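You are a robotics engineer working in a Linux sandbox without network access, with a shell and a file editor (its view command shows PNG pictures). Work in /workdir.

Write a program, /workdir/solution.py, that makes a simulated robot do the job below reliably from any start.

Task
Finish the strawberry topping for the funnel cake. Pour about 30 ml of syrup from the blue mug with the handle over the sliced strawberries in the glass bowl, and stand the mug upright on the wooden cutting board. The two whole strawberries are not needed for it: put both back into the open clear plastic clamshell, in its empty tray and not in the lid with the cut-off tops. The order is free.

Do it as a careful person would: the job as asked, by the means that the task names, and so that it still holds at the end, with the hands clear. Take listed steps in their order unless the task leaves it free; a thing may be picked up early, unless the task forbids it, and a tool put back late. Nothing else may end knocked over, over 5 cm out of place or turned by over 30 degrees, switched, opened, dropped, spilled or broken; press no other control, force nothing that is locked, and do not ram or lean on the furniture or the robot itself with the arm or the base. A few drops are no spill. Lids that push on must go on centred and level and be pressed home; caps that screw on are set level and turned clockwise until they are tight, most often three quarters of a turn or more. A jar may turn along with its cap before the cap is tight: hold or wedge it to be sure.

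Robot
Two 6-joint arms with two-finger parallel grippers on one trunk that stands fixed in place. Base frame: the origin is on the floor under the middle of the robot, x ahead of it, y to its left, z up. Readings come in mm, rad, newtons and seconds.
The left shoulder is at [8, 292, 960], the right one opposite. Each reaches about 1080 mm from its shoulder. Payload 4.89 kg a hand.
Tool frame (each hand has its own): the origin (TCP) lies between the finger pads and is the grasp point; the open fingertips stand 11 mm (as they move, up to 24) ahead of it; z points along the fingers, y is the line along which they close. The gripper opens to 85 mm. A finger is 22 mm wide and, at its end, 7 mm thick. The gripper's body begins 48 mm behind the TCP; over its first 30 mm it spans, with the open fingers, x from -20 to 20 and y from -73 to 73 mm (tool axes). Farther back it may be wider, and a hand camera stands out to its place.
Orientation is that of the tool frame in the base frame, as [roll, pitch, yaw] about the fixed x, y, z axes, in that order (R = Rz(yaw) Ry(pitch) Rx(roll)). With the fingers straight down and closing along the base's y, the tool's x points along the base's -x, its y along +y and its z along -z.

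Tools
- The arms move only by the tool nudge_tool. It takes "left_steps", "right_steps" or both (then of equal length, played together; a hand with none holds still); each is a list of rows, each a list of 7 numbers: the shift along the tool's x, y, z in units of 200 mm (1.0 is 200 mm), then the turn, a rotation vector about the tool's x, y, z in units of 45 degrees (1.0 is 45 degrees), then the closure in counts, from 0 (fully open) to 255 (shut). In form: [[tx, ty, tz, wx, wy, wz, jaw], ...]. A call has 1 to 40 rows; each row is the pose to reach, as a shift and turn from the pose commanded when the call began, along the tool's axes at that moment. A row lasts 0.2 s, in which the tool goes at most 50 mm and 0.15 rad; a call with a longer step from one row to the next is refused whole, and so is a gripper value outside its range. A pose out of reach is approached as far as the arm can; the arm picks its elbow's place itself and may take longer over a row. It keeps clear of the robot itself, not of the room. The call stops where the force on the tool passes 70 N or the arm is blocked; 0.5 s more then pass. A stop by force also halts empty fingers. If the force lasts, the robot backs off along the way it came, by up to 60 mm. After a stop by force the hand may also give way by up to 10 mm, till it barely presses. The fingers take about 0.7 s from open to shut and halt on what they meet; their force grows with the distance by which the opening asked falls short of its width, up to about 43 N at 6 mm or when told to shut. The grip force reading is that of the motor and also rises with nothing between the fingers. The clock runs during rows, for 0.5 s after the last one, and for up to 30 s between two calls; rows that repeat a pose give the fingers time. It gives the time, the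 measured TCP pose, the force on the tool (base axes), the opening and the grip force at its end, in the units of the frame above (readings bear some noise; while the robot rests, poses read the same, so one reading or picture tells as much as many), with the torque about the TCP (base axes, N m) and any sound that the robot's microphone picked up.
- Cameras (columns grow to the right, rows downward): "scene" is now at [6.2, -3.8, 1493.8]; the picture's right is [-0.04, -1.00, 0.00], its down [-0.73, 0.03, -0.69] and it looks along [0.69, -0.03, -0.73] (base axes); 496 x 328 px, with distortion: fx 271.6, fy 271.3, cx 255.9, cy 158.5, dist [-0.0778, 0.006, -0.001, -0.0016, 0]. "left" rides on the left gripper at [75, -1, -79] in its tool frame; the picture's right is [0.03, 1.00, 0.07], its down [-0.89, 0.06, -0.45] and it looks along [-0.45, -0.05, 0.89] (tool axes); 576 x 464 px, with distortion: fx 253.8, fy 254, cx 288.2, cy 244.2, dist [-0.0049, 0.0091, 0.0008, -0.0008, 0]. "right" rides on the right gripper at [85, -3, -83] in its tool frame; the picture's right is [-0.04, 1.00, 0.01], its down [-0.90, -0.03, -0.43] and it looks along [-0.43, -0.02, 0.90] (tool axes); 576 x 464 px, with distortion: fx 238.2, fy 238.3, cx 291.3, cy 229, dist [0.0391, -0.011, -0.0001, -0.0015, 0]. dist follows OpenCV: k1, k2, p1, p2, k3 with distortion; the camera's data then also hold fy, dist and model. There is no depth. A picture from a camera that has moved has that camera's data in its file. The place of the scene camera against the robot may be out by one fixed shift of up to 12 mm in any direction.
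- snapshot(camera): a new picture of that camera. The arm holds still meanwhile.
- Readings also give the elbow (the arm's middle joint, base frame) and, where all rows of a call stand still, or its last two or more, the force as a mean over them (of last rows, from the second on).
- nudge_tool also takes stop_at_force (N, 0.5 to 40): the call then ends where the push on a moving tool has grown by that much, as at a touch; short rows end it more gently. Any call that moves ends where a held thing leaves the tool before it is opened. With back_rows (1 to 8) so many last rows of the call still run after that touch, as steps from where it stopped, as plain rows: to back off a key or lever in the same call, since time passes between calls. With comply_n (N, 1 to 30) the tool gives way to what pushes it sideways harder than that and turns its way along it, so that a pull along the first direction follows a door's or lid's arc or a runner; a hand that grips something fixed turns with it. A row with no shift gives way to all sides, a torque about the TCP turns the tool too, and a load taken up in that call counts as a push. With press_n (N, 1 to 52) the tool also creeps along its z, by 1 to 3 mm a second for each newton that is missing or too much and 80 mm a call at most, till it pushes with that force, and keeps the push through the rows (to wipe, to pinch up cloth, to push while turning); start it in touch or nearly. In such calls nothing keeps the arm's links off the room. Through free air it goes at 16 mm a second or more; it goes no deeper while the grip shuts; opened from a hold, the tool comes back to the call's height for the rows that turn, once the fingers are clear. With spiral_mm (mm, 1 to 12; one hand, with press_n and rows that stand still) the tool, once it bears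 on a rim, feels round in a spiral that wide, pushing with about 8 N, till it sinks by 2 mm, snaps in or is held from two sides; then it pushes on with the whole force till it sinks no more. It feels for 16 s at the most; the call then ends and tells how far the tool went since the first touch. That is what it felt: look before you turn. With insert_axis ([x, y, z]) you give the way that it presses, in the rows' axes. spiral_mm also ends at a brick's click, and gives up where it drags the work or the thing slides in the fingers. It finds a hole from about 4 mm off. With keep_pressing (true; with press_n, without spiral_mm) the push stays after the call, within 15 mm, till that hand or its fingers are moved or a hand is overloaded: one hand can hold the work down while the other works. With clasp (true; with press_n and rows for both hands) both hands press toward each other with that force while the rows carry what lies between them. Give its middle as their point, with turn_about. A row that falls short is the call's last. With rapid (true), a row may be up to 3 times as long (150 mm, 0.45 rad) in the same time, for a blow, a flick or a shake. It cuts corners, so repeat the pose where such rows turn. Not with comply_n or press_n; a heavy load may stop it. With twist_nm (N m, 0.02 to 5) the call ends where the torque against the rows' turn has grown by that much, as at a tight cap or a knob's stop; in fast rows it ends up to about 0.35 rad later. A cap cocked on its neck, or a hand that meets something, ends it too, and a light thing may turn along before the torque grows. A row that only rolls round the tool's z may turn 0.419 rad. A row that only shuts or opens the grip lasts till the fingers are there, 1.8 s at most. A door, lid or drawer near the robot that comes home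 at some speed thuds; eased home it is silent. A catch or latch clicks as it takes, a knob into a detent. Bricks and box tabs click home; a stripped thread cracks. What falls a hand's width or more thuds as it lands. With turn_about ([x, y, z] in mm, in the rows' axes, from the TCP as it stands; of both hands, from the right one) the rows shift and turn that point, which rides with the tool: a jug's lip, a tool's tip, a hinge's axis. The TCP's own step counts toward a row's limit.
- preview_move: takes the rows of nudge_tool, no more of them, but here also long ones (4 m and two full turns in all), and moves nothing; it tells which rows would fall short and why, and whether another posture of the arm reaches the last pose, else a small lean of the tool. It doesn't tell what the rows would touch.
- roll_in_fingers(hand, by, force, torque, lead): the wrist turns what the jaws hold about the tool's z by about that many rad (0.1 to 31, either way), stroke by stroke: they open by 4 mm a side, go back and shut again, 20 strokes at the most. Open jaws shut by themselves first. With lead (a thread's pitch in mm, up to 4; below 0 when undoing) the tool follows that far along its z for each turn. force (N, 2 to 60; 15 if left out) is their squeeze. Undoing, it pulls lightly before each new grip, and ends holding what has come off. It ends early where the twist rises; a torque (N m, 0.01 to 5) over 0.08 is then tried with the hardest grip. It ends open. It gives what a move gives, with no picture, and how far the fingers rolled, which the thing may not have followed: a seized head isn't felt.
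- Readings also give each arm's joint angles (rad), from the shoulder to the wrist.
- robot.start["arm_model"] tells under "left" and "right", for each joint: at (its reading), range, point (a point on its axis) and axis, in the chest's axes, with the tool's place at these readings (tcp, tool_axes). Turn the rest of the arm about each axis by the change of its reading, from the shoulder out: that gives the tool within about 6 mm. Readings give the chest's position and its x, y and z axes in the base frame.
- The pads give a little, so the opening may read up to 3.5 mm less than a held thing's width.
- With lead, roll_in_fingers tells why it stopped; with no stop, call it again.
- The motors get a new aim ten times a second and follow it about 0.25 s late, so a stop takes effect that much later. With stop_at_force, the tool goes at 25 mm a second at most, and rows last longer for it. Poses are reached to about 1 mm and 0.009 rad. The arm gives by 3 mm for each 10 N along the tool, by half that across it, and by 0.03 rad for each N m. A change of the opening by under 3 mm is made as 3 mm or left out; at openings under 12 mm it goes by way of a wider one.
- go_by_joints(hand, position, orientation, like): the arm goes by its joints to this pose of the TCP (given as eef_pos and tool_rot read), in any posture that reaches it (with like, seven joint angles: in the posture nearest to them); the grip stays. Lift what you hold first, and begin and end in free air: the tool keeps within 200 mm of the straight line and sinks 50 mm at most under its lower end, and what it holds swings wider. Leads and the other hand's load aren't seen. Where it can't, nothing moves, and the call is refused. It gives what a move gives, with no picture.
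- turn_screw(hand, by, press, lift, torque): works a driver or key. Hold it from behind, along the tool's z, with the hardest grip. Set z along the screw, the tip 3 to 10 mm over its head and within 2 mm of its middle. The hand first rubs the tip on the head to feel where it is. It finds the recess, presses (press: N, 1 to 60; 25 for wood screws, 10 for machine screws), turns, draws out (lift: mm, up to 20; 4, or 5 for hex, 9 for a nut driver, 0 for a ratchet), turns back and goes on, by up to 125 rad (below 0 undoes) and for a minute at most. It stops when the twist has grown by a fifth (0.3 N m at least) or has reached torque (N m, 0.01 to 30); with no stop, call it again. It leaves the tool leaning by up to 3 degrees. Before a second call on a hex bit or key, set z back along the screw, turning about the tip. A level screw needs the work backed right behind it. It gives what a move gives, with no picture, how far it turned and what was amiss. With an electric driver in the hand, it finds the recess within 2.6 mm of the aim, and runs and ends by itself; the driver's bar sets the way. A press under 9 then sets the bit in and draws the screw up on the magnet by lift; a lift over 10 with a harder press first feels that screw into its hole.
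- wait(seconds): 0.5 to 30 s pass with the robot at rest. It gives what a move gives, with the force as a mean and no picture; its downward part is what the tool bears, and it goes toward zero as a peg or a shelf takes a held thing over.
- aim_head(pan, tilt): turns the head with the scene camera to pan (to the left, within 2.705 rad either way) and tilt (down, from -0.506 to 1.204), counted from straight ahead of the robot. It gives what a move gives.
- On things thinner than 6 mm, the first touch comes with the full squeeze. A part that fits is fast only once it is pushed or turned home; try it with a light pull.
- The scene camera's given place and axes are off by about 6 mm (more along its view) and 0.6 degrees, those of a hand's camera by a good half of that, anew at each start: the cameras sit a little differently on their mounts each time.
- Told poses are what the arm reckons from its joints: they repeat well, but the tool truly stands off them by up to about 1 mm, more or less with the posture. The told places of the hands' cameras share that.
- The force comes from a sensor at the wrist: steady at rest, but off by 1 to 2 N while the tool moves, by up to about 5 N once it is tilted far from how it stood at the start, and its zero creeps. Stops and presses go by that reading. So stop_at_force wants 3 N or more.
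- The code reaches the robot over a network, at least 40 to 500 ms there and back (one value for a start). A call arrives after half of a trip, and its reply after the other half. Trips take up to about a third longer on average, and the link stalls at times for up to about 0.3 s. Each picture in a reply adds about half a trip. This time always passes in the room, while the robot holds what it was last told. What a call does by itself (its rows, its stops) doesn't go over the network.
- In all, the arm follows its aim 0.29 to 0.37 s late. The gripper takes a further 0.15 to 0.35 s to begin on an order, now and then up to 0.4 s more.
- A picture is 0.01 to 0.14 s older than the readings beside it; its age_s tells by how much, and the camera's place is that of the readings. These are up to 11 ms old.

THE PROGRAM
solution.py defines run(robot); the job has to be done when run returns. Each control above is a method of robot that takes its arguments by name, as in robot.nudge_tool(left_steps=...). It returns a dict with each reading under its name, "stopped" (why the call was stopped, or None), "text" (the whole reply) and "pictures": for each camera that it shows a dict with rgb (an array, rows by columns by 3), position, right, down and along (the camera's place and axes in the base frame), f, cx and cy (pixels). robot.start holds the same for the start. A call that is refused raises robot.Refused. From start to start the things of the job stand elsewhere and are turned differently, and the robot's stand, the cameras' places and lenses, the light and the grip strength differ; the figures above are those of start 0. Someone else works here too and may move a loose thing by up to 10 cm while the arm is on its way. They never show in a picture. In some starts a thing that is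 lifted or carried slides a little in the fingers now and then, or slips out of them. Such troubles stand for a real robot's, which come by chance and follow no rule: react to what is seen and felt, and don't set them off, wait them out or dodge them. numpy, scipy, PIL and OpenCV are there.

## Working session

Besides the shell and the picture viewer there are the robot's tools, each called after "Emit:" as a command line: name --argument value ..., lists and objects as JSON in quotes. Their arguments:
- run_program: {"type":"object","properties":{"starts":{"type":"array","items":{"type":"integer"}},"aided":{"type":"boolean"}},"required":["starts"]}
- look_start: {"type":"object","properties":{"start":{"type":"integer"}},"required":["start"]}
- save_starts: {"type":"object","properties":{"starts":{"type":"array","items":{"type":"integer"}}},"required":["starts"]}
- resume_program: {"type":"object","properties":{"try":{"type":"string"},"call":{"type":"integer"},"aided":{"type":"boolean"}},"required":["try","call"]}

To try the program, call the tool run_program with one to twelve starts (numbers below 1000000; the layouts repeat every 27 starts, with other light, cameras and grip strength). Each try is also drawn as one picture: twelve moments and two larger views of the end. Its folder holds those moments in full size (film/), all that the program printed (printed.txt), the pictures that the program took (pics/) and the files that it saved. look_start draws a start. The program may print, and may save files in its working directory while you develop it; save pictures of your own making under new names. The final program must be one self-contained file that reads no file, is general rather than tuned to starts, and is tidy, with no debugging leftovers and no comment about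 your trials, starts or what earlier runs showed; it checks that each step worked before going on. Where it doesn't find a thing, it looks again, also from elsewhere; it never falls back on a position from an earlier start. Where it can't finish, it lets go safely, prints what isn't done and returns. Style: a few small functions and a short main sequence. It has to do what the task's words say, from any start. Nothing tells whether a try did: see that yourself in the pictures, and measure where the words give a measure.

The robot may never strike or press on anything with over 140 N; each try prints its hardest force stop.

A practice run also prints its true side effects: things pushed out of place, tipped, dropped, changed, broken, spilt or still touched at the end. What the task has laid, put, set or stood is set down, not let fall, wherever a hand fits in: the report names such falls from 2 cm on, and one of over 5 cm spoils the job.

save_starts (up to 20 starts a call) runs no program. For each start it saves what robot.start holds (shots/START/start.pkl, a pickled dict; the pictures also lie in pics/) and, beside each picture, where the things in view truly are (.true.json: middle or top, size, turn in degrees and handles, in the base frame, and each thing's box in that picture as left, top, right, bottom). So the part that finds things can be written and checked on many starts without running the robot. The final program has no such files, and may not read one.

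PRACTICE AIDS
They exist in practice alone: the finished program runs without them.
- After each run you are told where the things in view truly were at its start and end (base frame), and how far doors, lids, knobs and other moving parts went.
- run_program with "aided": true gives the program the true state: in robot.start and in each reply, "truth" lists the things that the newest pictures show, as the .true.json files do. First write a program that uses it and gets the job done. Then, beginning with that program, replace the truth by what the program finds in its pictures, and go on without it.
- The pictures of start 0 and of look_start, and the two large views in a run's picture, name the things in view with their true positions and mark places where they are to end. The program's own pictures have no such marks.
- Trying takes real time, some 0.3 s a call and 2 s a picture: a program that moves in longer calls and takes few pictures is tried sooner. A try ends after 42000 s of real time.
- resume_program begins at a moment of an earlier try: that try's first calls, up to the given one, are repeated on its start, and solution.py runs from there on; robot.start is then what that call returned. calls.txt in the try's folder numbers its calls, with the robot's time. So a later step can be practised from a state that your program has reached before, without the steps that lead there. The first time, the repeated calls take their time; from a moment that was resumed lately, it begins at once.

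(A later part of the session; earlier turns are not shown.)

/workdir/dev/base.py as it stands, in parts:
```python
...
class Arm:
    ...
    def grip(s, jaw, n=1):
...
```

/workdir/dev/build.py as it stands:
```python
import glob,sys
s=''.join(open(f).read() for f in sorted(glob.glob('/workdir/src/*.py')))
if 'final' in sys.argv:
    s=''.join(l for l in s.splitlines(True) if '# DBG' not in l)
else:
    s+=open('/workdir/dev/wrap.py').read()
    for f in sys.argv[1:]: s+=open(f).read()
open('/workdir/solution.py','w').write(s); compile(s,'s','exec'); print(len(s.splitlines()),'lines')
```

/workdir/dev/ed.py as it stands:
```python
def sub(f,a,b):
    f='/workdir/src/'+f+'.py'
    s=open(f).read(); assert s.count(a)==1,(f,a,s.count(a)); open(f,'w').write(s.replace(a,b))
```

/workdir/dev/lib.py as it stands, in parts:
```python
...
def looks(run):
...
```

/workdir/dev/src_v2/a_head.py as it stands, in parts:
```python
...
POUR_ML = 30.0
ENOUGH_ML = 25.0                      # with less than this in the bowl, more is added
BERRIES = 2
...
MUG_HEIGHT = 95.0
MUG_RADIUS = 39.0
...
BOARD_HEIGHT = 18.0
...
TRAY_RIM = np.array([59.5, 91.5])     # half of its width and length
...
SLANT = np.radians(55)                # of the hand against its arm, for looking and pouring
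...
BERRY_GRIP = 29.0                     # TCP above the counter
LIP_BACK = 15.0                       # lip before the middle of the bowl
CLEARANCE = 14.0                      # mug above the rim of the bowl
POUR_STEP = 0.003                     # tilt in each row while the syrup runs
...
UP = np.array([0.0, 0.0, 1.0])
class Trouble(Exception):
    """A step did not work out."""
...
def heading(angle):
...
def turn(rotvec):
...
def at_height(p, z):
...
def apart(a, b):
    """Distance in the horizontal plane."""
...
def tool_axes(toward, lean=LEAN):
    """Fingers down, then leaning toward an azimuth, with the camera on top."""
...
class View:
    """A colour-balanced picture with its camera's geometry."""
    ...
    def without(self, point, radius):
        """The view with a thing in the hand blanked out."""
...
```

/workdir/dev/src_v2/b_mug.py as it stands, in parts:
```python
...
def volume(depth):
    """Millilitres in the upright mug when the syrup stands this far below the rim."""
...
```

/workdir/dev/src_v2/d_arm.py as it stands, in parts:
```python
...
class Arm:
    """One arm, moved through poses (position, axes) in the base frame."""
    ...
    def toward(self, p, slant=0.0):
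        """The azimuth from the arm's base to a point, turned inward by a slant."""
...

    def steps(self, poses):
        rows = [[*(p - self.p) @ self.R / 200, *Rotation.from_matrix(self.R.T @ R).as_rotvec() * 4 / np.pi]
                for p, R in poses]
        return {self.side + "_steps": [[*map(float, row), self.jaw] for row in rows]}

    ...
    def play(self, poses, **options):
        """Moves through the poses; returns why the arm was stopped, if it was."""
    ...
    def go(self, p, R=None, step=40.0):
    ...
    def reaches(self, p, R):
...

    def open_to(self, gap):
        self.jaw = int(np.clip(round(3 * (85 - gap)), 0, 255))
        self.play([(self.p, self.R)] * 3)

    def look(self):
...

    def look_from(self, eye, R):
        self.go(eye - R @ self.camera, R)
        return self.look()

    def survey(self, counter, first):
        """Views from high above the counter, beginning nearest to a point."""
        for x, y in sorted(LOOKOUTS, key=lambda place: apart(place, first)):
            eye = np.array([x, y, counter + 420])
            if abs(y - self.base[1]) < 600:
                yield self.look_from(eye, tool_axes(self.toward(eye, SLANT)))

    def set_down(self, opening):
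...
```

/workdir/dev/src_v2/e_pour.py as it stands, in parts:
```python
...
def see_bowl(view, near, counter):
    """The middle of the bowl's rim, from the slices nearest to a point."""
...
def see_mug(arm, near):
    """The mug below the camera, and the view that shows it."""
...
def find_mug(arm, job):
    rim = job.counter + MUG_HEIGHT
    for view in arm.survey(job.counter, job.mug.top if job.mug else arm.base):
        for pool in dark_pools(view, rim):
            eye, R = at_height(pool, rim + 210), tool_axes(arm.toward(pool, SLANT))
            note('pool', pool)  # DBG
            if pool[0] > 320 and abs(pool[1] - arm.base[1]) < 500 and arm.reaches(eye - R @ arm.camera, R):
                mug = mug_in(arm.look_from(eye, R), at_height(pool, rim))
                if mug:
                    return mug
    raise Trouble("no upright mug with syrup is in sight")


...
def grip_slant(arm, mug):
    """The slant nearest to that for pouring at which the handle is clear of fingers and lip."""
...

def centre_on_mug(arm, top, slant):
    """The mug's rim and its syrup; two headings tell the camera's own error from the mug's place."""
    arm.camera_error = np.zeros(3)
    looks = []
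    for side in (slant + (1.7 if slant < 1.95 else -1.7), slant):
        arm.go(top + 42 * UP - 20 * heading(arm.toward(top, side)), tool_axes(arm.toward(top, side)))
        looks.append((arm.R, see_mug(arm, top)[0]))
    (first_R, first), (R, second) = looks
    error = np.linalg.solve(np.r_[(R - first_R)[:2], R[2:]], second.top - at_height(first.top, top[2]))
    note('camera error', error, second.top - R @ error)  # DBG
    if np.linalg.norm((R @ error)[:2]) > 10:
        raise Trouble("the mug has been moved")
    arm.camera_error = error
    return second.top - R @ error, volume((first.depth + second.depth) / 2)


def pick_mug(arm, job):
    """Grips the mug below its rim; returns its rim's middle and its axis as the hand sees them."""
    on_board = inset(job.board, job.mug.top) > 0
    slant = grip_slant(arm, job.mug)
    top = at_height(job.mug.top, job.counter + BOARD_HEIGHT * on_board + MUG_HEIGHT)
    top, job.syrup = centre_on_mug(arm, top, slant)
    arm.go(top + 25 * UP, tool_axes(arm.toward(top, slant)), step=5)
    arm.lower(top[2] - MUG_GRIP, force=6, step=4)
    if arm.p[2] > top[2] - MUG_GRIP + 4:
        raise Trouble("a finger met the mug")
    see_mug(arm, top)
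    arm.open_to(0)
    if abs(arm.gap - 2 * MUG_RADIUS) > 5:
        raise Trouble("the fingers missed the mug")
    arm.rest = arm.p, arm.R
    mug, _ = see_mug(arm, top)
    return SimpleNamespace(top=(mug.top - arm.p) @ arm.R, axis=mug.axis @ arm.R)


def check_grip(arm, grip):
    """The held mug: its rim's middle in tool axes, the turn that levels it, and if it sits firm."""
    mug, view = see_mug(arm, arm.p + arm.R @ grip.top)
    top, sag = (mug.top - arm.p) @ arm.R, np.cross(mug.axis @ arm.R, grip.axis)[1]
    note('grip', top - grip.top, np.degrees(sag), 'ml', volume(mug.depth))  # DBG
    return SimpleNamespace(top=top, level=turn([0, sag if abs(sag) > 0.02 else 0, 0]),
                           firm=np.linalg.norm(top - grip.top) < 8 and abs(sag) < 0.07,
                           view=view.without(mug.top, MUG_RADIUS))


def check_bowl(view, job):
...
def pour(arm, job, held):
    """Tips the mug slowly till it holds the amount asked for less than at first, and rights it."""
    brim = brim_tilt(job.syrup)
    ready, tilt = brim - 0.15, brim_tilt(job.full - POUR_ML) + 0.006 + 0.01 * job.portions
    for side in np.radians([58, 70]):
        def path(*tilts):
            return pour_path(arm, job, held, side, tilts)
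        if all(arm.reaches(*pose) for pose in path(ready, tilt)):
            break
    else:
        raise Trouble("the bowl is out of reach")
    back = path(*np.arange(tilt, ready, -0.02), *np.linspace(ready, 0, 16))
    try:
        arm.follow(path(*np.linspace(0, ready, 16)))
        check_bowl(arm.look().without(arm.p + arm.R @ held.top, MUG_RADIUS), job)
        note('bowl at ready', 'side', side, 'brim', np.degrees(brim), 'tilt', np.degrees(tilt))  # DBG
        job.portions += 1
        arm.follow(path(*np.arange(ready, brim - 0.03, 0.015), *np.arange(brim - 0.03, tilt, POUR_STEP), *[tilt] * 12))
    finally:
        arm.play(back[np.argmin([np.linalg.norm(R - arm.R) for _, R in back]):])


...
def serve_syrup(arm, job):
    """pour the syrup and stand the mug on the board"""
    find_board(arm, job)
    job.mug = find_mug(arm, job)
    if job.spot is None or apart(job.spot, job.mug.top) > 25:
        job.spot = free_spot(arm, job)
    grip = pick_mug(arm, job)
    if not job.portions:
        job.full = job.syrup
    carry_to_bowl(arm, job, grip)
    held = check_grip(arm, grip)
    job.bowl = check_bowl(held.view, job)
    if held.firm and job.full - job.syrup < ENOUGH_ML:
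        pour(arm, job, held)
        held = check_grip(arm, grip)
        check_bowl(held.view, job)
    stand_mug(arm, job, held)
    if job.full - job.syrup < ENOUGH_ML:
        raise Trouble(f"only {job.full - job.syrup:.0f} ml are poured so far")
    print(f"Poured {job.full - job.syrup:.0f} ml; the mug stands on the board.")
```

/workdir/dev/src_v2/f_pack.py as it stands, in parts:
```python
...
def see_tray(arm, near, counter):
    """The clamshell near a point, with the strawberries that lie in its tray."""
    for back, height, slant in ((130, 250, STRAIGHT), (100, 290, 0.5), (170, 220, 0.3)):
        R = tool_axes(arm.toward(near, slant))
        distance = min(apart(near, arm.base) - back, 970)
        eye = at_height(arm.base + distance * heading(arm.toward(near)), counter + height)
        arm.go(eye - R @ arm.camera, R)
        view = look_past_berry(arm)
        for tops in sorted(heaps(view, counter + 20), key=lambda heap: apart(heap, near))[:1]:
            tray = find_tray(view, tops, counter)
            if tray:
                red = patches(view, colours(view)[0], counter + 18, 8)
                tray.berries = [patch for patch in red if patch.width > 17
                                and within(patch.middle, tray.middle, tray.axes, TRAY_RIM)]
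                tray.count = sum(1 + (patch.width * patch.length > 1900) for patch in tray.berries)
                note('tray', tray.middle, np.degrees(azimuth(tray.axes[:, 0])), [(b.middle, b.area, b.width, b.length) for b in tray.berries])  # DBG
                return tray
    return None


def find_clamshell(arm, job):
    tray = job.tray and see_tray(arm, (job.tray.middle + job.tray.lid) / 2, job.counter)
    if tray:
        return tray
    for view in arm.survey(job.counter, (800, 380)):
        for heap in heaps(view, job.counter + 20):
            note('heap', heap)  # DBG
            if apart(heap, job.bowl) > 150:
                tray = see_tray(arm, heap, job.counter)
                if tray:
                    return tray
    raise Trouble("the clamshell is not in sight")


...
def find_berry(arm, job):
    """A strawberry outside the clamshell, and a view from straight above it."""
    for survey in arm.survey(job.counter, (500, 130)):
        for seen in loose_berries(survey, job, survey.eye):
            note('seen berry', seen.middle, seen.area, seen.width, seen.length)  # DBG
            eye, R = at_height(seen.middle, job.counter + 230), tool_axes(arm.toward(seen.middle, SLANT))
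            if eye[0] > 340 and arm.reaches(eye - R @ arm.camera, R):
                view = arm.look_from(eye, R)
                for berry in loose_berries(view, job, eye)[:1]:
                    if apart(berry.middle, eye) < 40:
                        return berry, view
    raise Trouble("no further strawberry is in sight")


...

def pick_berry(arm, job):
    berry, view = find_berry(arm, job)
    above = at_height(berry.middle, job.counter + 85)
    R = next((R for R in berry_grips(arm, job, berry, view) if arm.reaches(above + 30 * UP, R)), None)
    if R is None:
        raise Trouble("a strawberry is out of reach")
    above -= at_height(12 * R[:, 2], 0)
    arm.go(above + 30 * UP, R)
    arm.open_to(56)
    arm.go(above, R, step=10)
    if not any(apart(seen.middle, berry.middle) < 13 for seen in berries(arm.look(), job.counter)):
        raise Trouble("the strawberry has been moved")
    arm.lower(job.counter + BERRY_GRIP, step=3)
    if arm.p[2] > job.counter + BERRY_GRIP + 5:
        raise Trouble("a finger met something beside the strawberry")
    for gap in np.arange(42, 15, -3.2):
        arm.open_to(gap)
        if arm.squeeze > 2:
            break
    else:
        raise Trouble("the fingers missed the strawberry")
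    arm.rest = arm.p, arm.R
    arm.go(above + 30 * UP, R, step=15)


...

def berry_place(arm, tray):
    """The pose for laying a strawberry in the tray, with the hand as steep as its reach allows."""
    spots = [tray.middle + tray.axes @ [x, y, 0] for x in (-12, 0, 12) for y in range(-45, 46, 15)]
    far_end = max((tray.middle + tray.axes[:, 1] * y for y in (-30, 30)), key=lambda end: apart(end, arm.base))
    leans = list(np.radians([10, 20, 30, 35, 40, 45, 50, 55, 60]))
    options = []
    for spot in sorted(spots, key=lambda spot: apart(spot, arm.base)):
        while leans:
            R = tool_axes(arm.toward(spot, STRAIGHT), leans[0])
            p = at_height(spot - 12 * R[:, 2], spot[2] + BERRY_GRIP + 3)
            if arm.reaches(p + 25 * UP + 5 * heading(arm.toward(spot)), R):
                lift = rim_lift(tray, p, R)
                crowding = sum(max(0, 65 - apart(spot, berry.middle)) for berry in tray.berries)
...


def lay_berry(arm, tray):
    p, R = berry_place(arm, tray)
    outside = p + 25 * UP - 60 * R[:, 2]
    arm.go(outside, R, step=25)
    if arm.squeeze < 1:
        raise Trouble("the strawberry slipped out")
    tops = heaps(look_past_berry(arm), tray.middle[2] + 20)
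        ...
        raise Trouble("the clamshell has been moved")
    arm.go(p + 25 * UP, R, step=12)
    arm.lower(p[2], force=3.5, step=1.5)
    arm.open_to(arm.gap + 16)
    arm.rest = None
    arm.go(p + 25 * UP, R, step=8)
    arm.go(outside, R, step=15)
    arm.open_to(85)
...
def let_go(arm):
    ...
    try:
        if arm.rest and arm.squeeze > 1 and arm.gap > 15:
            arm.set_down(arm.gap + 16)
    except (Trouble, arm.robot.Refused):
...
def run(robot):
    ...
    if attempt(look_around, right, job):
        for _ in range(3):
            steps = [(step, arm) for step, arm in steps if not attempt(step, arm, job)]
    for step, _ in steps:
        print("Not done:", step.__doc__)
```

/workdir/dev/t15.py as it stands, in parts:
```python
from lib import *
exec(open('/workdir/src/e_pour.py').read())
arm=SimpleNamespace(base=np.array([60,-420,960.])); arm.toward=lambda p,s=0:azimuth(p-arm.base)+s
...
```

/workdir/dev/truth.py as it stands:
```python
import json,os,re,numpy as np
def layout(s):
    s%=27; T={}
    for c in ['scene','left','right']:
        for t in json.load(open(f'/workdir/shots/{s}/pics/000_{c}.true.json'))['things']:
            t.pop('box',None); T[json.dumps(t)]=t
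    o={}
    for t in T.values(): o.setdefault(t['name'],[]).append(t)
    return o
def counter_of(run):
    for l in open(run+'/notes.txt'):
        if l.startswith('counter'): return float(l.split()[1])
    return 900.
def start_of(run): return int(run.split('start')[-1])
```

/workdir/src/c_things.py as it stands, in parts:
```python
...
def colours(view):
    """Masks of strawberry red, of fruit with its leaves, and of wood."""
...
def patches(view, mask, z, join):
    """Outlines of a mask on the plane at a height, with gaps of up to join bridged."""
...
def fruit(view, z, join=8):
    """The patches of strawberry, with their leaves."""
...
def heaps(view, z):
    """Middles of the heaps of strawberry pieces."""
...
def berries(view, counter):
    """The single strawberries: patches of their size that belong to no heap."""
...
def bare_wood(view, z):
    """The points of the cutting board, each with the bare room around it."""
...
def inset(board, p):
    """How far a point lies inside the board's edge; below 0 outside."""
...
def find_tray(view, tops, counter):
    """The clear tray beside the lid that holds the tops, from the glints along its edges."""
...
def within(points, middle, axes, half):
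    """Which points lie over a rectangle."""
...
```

```bash
cd /workdir && python3 - <<'E'
import sys; sys.path.insert(0,'dev')
from ed import sub
sub('a_head','ENOUGH_ML = 25.0 ','ENOUGH_ML = 24.0 ')
sub('a_head','CLEARANCE = 14.0 ','CLEARANCE = 25.0 ')
sub('a_head','''LIP_BACK = 15.0 ''','''BERRY_SQUEEZE = 2.2                   # N; enough to hold a strawberry, too little to dent it
LIP_BACK = 15.0 ''')
f='d_arm'
sub(f,'''    def steps(self, poses):
        rows = [[*(p - self.p) @ self.R / 200, *Rotation.from_matrix(self.R.T @ R).as_rotvec() * 4 / np.pi]
                for p, R in poses]
''','''    def holds(self):
        return self.rest is not None and self.squeeze > 0.8 and self.gap > 15

    def steps(self, poses):
        rows = [[*(p - self.p) @ self.R / 200, *Rotation.from_matrix(self.R.T @ R).as_rotvec() * 4 / np.pi]
                for p, R in poses]
''')
sub(f,'''    def open_to(self, gap):
        self.jaw = int(np.clip(round(3 * (85 - gap)), 0, 255))
        self.play([(self.p, self.R)] * 3)
''','''    def open_to(self, *gaps):
        """Moves the fingers to each opening in turn."""
        jaws = [int(np.clip(round(3 * (85 - gap)), 0, 255)) for gap in gaps]
        self.jaw = jaws[-1]
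        rows = [[0.0] * 6 + [jaw] for jaw in jaws for _ in range(2)]
        self.read(self.robot.nudge_tool(**{self.side + "_steps": rows}))
        note(self.side, 'jaw', np.array(gaps), self.gap, self.squeeze)  # DBG
''')
sub(f,'''    def look_from(self, eye, R):
''','''    def can_look_from(self, eye, R):
        return eye[0] > 320 and abs(eye[1] - self.base[1]) < 600 and self.reaches(eye - R @ self.camera, R)

    def look_from(self, eye, R):
''')
sub(f,'''            if abs(y - self.base[1]) < 600:
                yield self.look_from(eye, tool_axes(self.toward(eye, SLANT)))
''','''            R = tool_axes(self.toward(eye, SLANT))
            if self.can_look_from(eye, R):
                yield self.look_from(eye, R)
''')
f='e_pour'
sub(f,'''            if pool[0] > 320 and abs(pool[1] - arm.base[1]) < 500 and arm.reaches(eye - R @ arm.camera, R):
''','''            if arm.can_look_from(eye, R):
''')
s=open('src/e_pour.py').read()
a=s.index('def centre_on_mug'); b=s.index('    arm.go(top + 25 * UP, tool_axes(arm.toward(top, slant)), step=5)')
s=s[:a]+'''def look_into_mug(arm, top, toward):
    arm.go(top + 42 * UP - 20 * heading(toward), tool_axes(toward))
    return see_mug(arm, top)[0]


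def calibrate_camera(arm, top, slant):
    """Two headings over the mug tell the error in the camera's given place from the mug's place."""
    arm.camera_error = np.zeros(3)
    first = look_into_mug(arm, top, arm.toward(top, slant + (1.7 if slant < 1.95 else -1.7)))
    first_R = arm.R
    second = look_into_mug(arm, top, arm.toward(top, slant))
    error = np.linalg.solve(np.r_[(arm.R - first_R)[:2], arm.R[2:]], second.top - at_height(first.top, top[2]))
    note('camera error', error)  # DBG
    if np.linalg.norm((arm.R @ error)[:2]) > 10:
        raise Trouble("the mug has been moved")
    arm.camera_error = error


def pick_mug(arm, job):
    """Grips the mug below its rim; returns its rim's middle and its axis as the hand sees them."""
    on_board = inset(job.board, job.mug.top) > 0
    slant = grip_slant(arm, job.mug)
    top = at_height(job.mug.top, job.counter + BOARD_HEIGHT * on_board + MUG_HEIGHT)
    if not on_board:
        calibrate_camera(arm, top, slant)
    mug = look_into_mug(arm, top, arm.toward(top, slant))
    top, job.syrup = at_height(mug.top, top[2]), volume((mug.depth + job.mug.depth) / 2)
'''+s[b:]
open('src/e_pour.py','w').write(s)
sub(f,'''                           firm=np.linalg.norm(top - grip.top) < 8 and abs(sag) < 0.07,
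                           view=view.without(mug.top, MUG_RADIUS))
''','''                           firm=np.linalg.norm(top - grip.top) < 12 and abs(sag) < 0.12,
                           syrup=volume(mug.depth), view=view.without(mug.top, MUG_RADIUS))
''')
sub(f,'''+ 0.006 + 0.01 * job.portions''','''+ 0.003 + 0.008 * job.portions''')
sub(f,'''    if held.firm and job.full - job.syrup < ENOUGH_ML:
        pour(arm, job, held)
        held = check_grip(arm, grip)
        check_bowl(held.view, job)
''','''    for _ in range(3):
        if held.firm and job.full - job.syrup < ENOUGH_ML:
            pour(arm, job, held)
            held = check_grip(arm, grip)
            job.syrup = held.syrup
            check_bowl(held.view, job)
''')
f='f_pack'
sub(f,'''                red = patches(view, colours(view)[0], counter + 18, 8)
                tray.berries = [patch for patch in red if patch.width > 17
                                and within(patch.middle, tray.middle, tray.axes, TRAY_RIM)]
                tray.count = sum(1 + (patch.width * patch.length > 1900) for patch in tray.berries)
''','''                tray.berries = [patch for patch in fruit(view, counter + 18)
                                if within(patch.middle, tray.middle, tray.axes, TRAY_RIM)]
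                tray.count = sum(1 + (patch.width * patch.length > 1900) for patch in tray.berries)
''')
sub(f,'''            if apart(heap, job.bowl) > 150:
''','''            if apart(heap, job.bowl) > 150 and abs(heap[1] - arm.base[1]) < 550:
''')
sub(f,'''            if eye[0] > 340 and arm.reaches(eye - R @ arm.camera, R):
''','''            if arm.can_look_from(eye, R):
''')
sub(f,'''def pick_berry(arm, job):
''','''def grip_gently(arm, width):
    """Closes by a millimetre at a time, each from a wider opening, as the jaws make no small moves."""
    for gap in np.arange(width + 3, 19, -1.0):
        arm.open_to(gap + 5, gap)
        if arm.squeeze > BERRY_SQUEEZE:
            return
    raise Trouble("the fingers missed the strawberry")


def pick_berry(arm, job):
''')
sub(f,'''    if not any(apart(seen.middle, berry.middle) < 13 for seen in berries(arm.look(), job.counter)):
        raise Trouble("the strawberry has been moved")
''','''    below = [seen for seen in berries(arm.look(), job.counter) if apart(seen.middle, berry.middle) < 13]
    if not below:
        raise Trouble("the strawberry is not where it was")
''')
sub(f,'''    for gap in np.arange(42, 15, -3.2):
        arm.open_to(gap)
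        if arm.squeeze > 2:
            break
    else:
        raise Trouble("the fingers missed the strawberry")
    arm.rest = arm.p, arm.R
    arm.go(above + 30 * UP, R, step=15)
''','''    grip_gently(arm, np.ptp(below[0].points @ R[:, 1]))
    arm.rest = arm.p, arm.R
    arm.go(arm.p + 12 * UP, step=4)
    if not arm.holds():
        raise Trouble("the strawberry slipped out")
    arm.go(above + 30 * UP, R, step=15)
''')
sub(f,'''            if arm.reaches(p + 25 * UP + 5 * heading(arm.toward(spot)), R):
''','''            if all(arm.reaches(q + 5 * heading(arm.toward(spot)), R) for q in way_out(p, R)):
''')
sub(f,'''def berry_place(arm, tray):
''','''def way_out(p, R):
    """The two points by which the hand leaves the tray."""
    return p + 25 * UP, p + 25 * UP - 60 * R[:, 2]


def berry_place(arm, tray):
''')
sub(f,'''    outside = p + 25 * UP - 60 * R[:, 2]
    arm.go(outside, R, step=25)
    if arm.squeeze < 1:
''','''    above, outside = way_out(p, R)
    arm.go(outside, R, step=25)
    if not arm.holds():
''')
sub(f,'''    arm.go(p + 25 * UP, R, step=12)
''','''    arm.go(above, R, step=12)
''')
sub(f,'''    arm.go(p + 25 * UP, R, step=8)
''','''    arm.go(above, R, step=8)
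''')
sub(f,'''        if arm.rest and arm.squeeze > 1 and arm.gap > 15:
''','''        if arm.holds():
''')
E
cat > dev/wrap.py <<'E'


np.set_printoptions(precision=1, suppress=True, linewidth=250, legacy='1.25')
import time
_t0 = time.time()
_now = [0.0, 1e9]
def note(*a):
    with open('notes.txt', 'a') as f: print(*[round(float(x), 2) if isinstance(x, (float, np.floating)) else x for x in a], f'@{_now[0]:.0f}s/{(time.time() - _t0) / 60:.0f}min', file=f)
_log = []
def look(self):
    import pickle
    d = self.robot.snapshot(camera=self.side)
    view = View(d["pictures"][self.side], self.gains)
    view.eye -= self.R @ self.camera_error
    with open('looks.pkl', 'ab') as f:
        pickle.dump(dict(cam=self.side, pic=d['pictures'][self.side], gains=self.gains, eye=view.eye, p=self.p, R=self.R, truth=d.get('truth'), held=bool(self.rest)), f)
    note('LOOK', len(_log), [(t['name'][-5:], t.get('centre'), t.get('yaw'), t.get('tilt')) for t in d.get('truth') or [] if 'centre' in t]); _log.append(0)
    return view
Arm.look = look
class Enough(Exception): pass
_read = Arm.read
def read(self, reply):
    _read(self, reply); _now[0] = reply['time_s']
    if _now[0] > min(_now[1], 650): raise Enough
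Arm.read = read
_pour = pour
def pour(arm, job, held):
    _pour(arm, job, held); _now[1] = min(_now[1], _now[0] + 130)
_run = run
def run(robot):
    try: _run(robot)
    except Enough: print('DEV GUARD stopped the run')
    note('END')
E
cat > dev/t26.py <<'E'
from lib import *
from truth import *
exec(open('src/e_pour.py').read())
for run in sorted(glob.glob(sys.argv[1])):
    T=layout(start_of(run)); z=counter_of(run); L=looks(run)
    bowl=np.array(T['glass bowl'][0]['centre']); tray=np.array(T['strawberry clamshell'][0]['centre']); o=[];n=0
    for i,l in enumerate(L[:50]):
        v=l['view']
        if l['cam']=='right' and (i<2 or l['held']):
            if l['held']: v=v.without(l['p']+l['R']@tool_axes(0.).T@UP*24,39)
            try: o.append(f"{i}:{(see_bowl(v,bowl,z)-bowl)[:2].round()}")
            except Trouble: o.append(f'{i}:none')
            if i<2: b=bare_wood(v,z+18); o.append(f'board{b.middle[:2].round()} {b.room.max():.0f}' if b else 'NOBOARD')
        if l['cam']=='left' and not l['held'] and abs(v.eye[2]-z-250)<5 and n<2:
            for h in heaps(v,z+20):
                if apart(h,tray)<200:
                    t=find_tray(v,h,z); n+=1; o.append(f'tray e{apart(t.middle,tray):.0f} off{apart(t.lid,h):.0f}' if t else 'NOTRAY')
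    print(run[5:],*o)
E
python3 dev/t26.py 'runs/01[34]*'
```

```text
013_start30 0:[ 1. -1.] board[ 769. -119.] 98 1:[12.  4.] board[ 755. -181.] 112 5:none 6:[-2.  5.] 7:[-2.  5.] 8:[-1. -3.] 9:[5. 8.] 10:[4. 4.]
013_start33 0:[-7. -2.] board[ 854. -137.] 87 1:[0. 4.] board[ 850. -145.] 109 5:none 6:[1. 0.] 7:[1. 0.] 8:[ 2. -4.] 9:[ 3. -3.] 10:[ 3. -3.]
013_start35 0:[-0.  2.] board[ 859. -133.] 84 1:[11.  2.] board[ 848. -167.] 109 5:none 6:[-1.  6.] 7:[-2.  6.] 8:[-0. -2.] 9:[9. 6.] 10:[9. 6.]
013_start42 0:[-5. -5.] board[ 805. -185.] 94 1:[10.  2.] board[ 806. -215.] 114 5:none 6:[-1.  5.] 7:[-1.  6.] 8:[-0. -3.] 9:[9. 8.] 10:[9. 8.] 11:[14. -6.] 12:[9. 9.] 13:[9. 9.]
013_start54 0:[1. 1.] board[882. -95.] 100 1:[9. 6.] board[ 871. -155.] 114 5:none
013_start55 0:[0. 2.] board[857. -69.] 98 1:[7. 9.] board[843. -98.] 110 5:none 6:[-2.  7.] 7:[-2.  7.] 8:[ 2. -3.] 9:[ 7. 10.] 10:[5. 8.]
013_start56 0:[2. 1.] board[ 804. -154.] 68 1:[13.  9.] board[ 795. -200.] 108 5:none 6:none 7:none
013_start58 0:[-7. -3.] board[ 812. -185.] 70 1:[-8.  5.] board[ 806. -246.] 100 6:none 7:[-3. 10.] 8:[-3. 10.] 9:[  1. -10.] 10:[0. 8.] 11:[0. 8.]
014_start54 0:[1. 1.] board[882. -95.] 100 1:[4. 3.] board[885. -93.] 104 tray e5 off25 tray e5 off23 36:none 37:none 38:[-3.  6.] 39:[-2. -2.] 40:[4. 5.]
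014_start59 0:[-1. -5.] board[ 810. -181.] 68 1:[6. 6.] board[ 810. -208.] 98 tray e2 off20 tray e9 off21 28:none 29:[ -6. -21.] 30:[1. 4.] 31:[ 3. -5.] 32:[6. 7.]
014_start61 0:[-2. -4.] board[862. -91.] 98 1:[-2. -3.] board[859. -93.] 102 tray e3 off24 tray e1 off24 36:none 37:[ -4. -24.] 38:[-4. -0.] 39:[  1. -10.] 40:[ 7. -3.]
014_start63 0:[-1. -4.] board[ 807. -187.] 68 1:[5. 2.] board[ 807. -207.] 102 tray e2 off22 tray e2 off21 31:none 32:none 33:[-3.  5.] 34:[-5. -6.] 35:[9. 1.]
014_start64 0:[ 2. 12.] board[903. -18.] 96 1:[ 7. 12.] board[908. -19.] 102 tray e4 off12 tray e2 off12 41:none 42:[ -2. -10.] 43:[-4.  7.] 44:[-1. -0.] 45:[8. 7.]
014_start65 0:[-5.  5.] board[ 841. -107.] 81 1:[1. 7.] board[ 846. -120.] 96 tray e0 off18 tray e0 off18 25:none 26:[ -8. -20.] 27:[-1.  0.] 28:[-6. -4.] 29:[6. 4.]
014_start66 0:[ 2. -0.] board[ 872. -151.] 75 1:[ 3. -3.] board[ 869. -179.] 98 tray e3 off16 tray e2 off17 35:none 36:[13. 12.] 37:[-1.  0.] 38:[-4. -0.] 39:[1. 3.]
014_start67 0:[ 4. -3.] board[ 835. -114.] 98 1:[ 6. -2.] board[ 835. -121.] 104
014_start68 0:[5. 0.] board[761. -97.] 98 1:[8. 0.] board[ 758. -106.] 100 NOTRAY tray e4 off18 35:none 36:none 37:[2. 5.] 38:[-4.  1.] 39:[11. 10.]
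014_start82 0:[1. 2.] board[857. -72.] 100 1:[7. 4.] board[859. -71.] 104 tray e8 off21 tray e5 off23 38:none 39:none 40:[3. 4.] 41:[  5. -11.] 42:[9. 8.]
014_start83 0:[1. 1.] board[ 797. -180.] 65 1:[4. 1.] board[ 791. -208.] 97 tray e2 off23 tray e2 off23 29:none 30:none 31:[-3.  9.] 32:[-4. -5.] 33:[9. 8.]
014_start85 0:[-3. -4.] board[ 812. -199.] 68 1:[ 5. -0.] board[ 813. -245.] 95 tray e5 off10 tray e5 off7 26:none 27:[-19.   8.] 28:[-3.  7.] 29:[-5. -1.] 30:[9. 9.]
```

```bash
cd /workdir && python3 dev/build.py
```

```text
1007 lines
```

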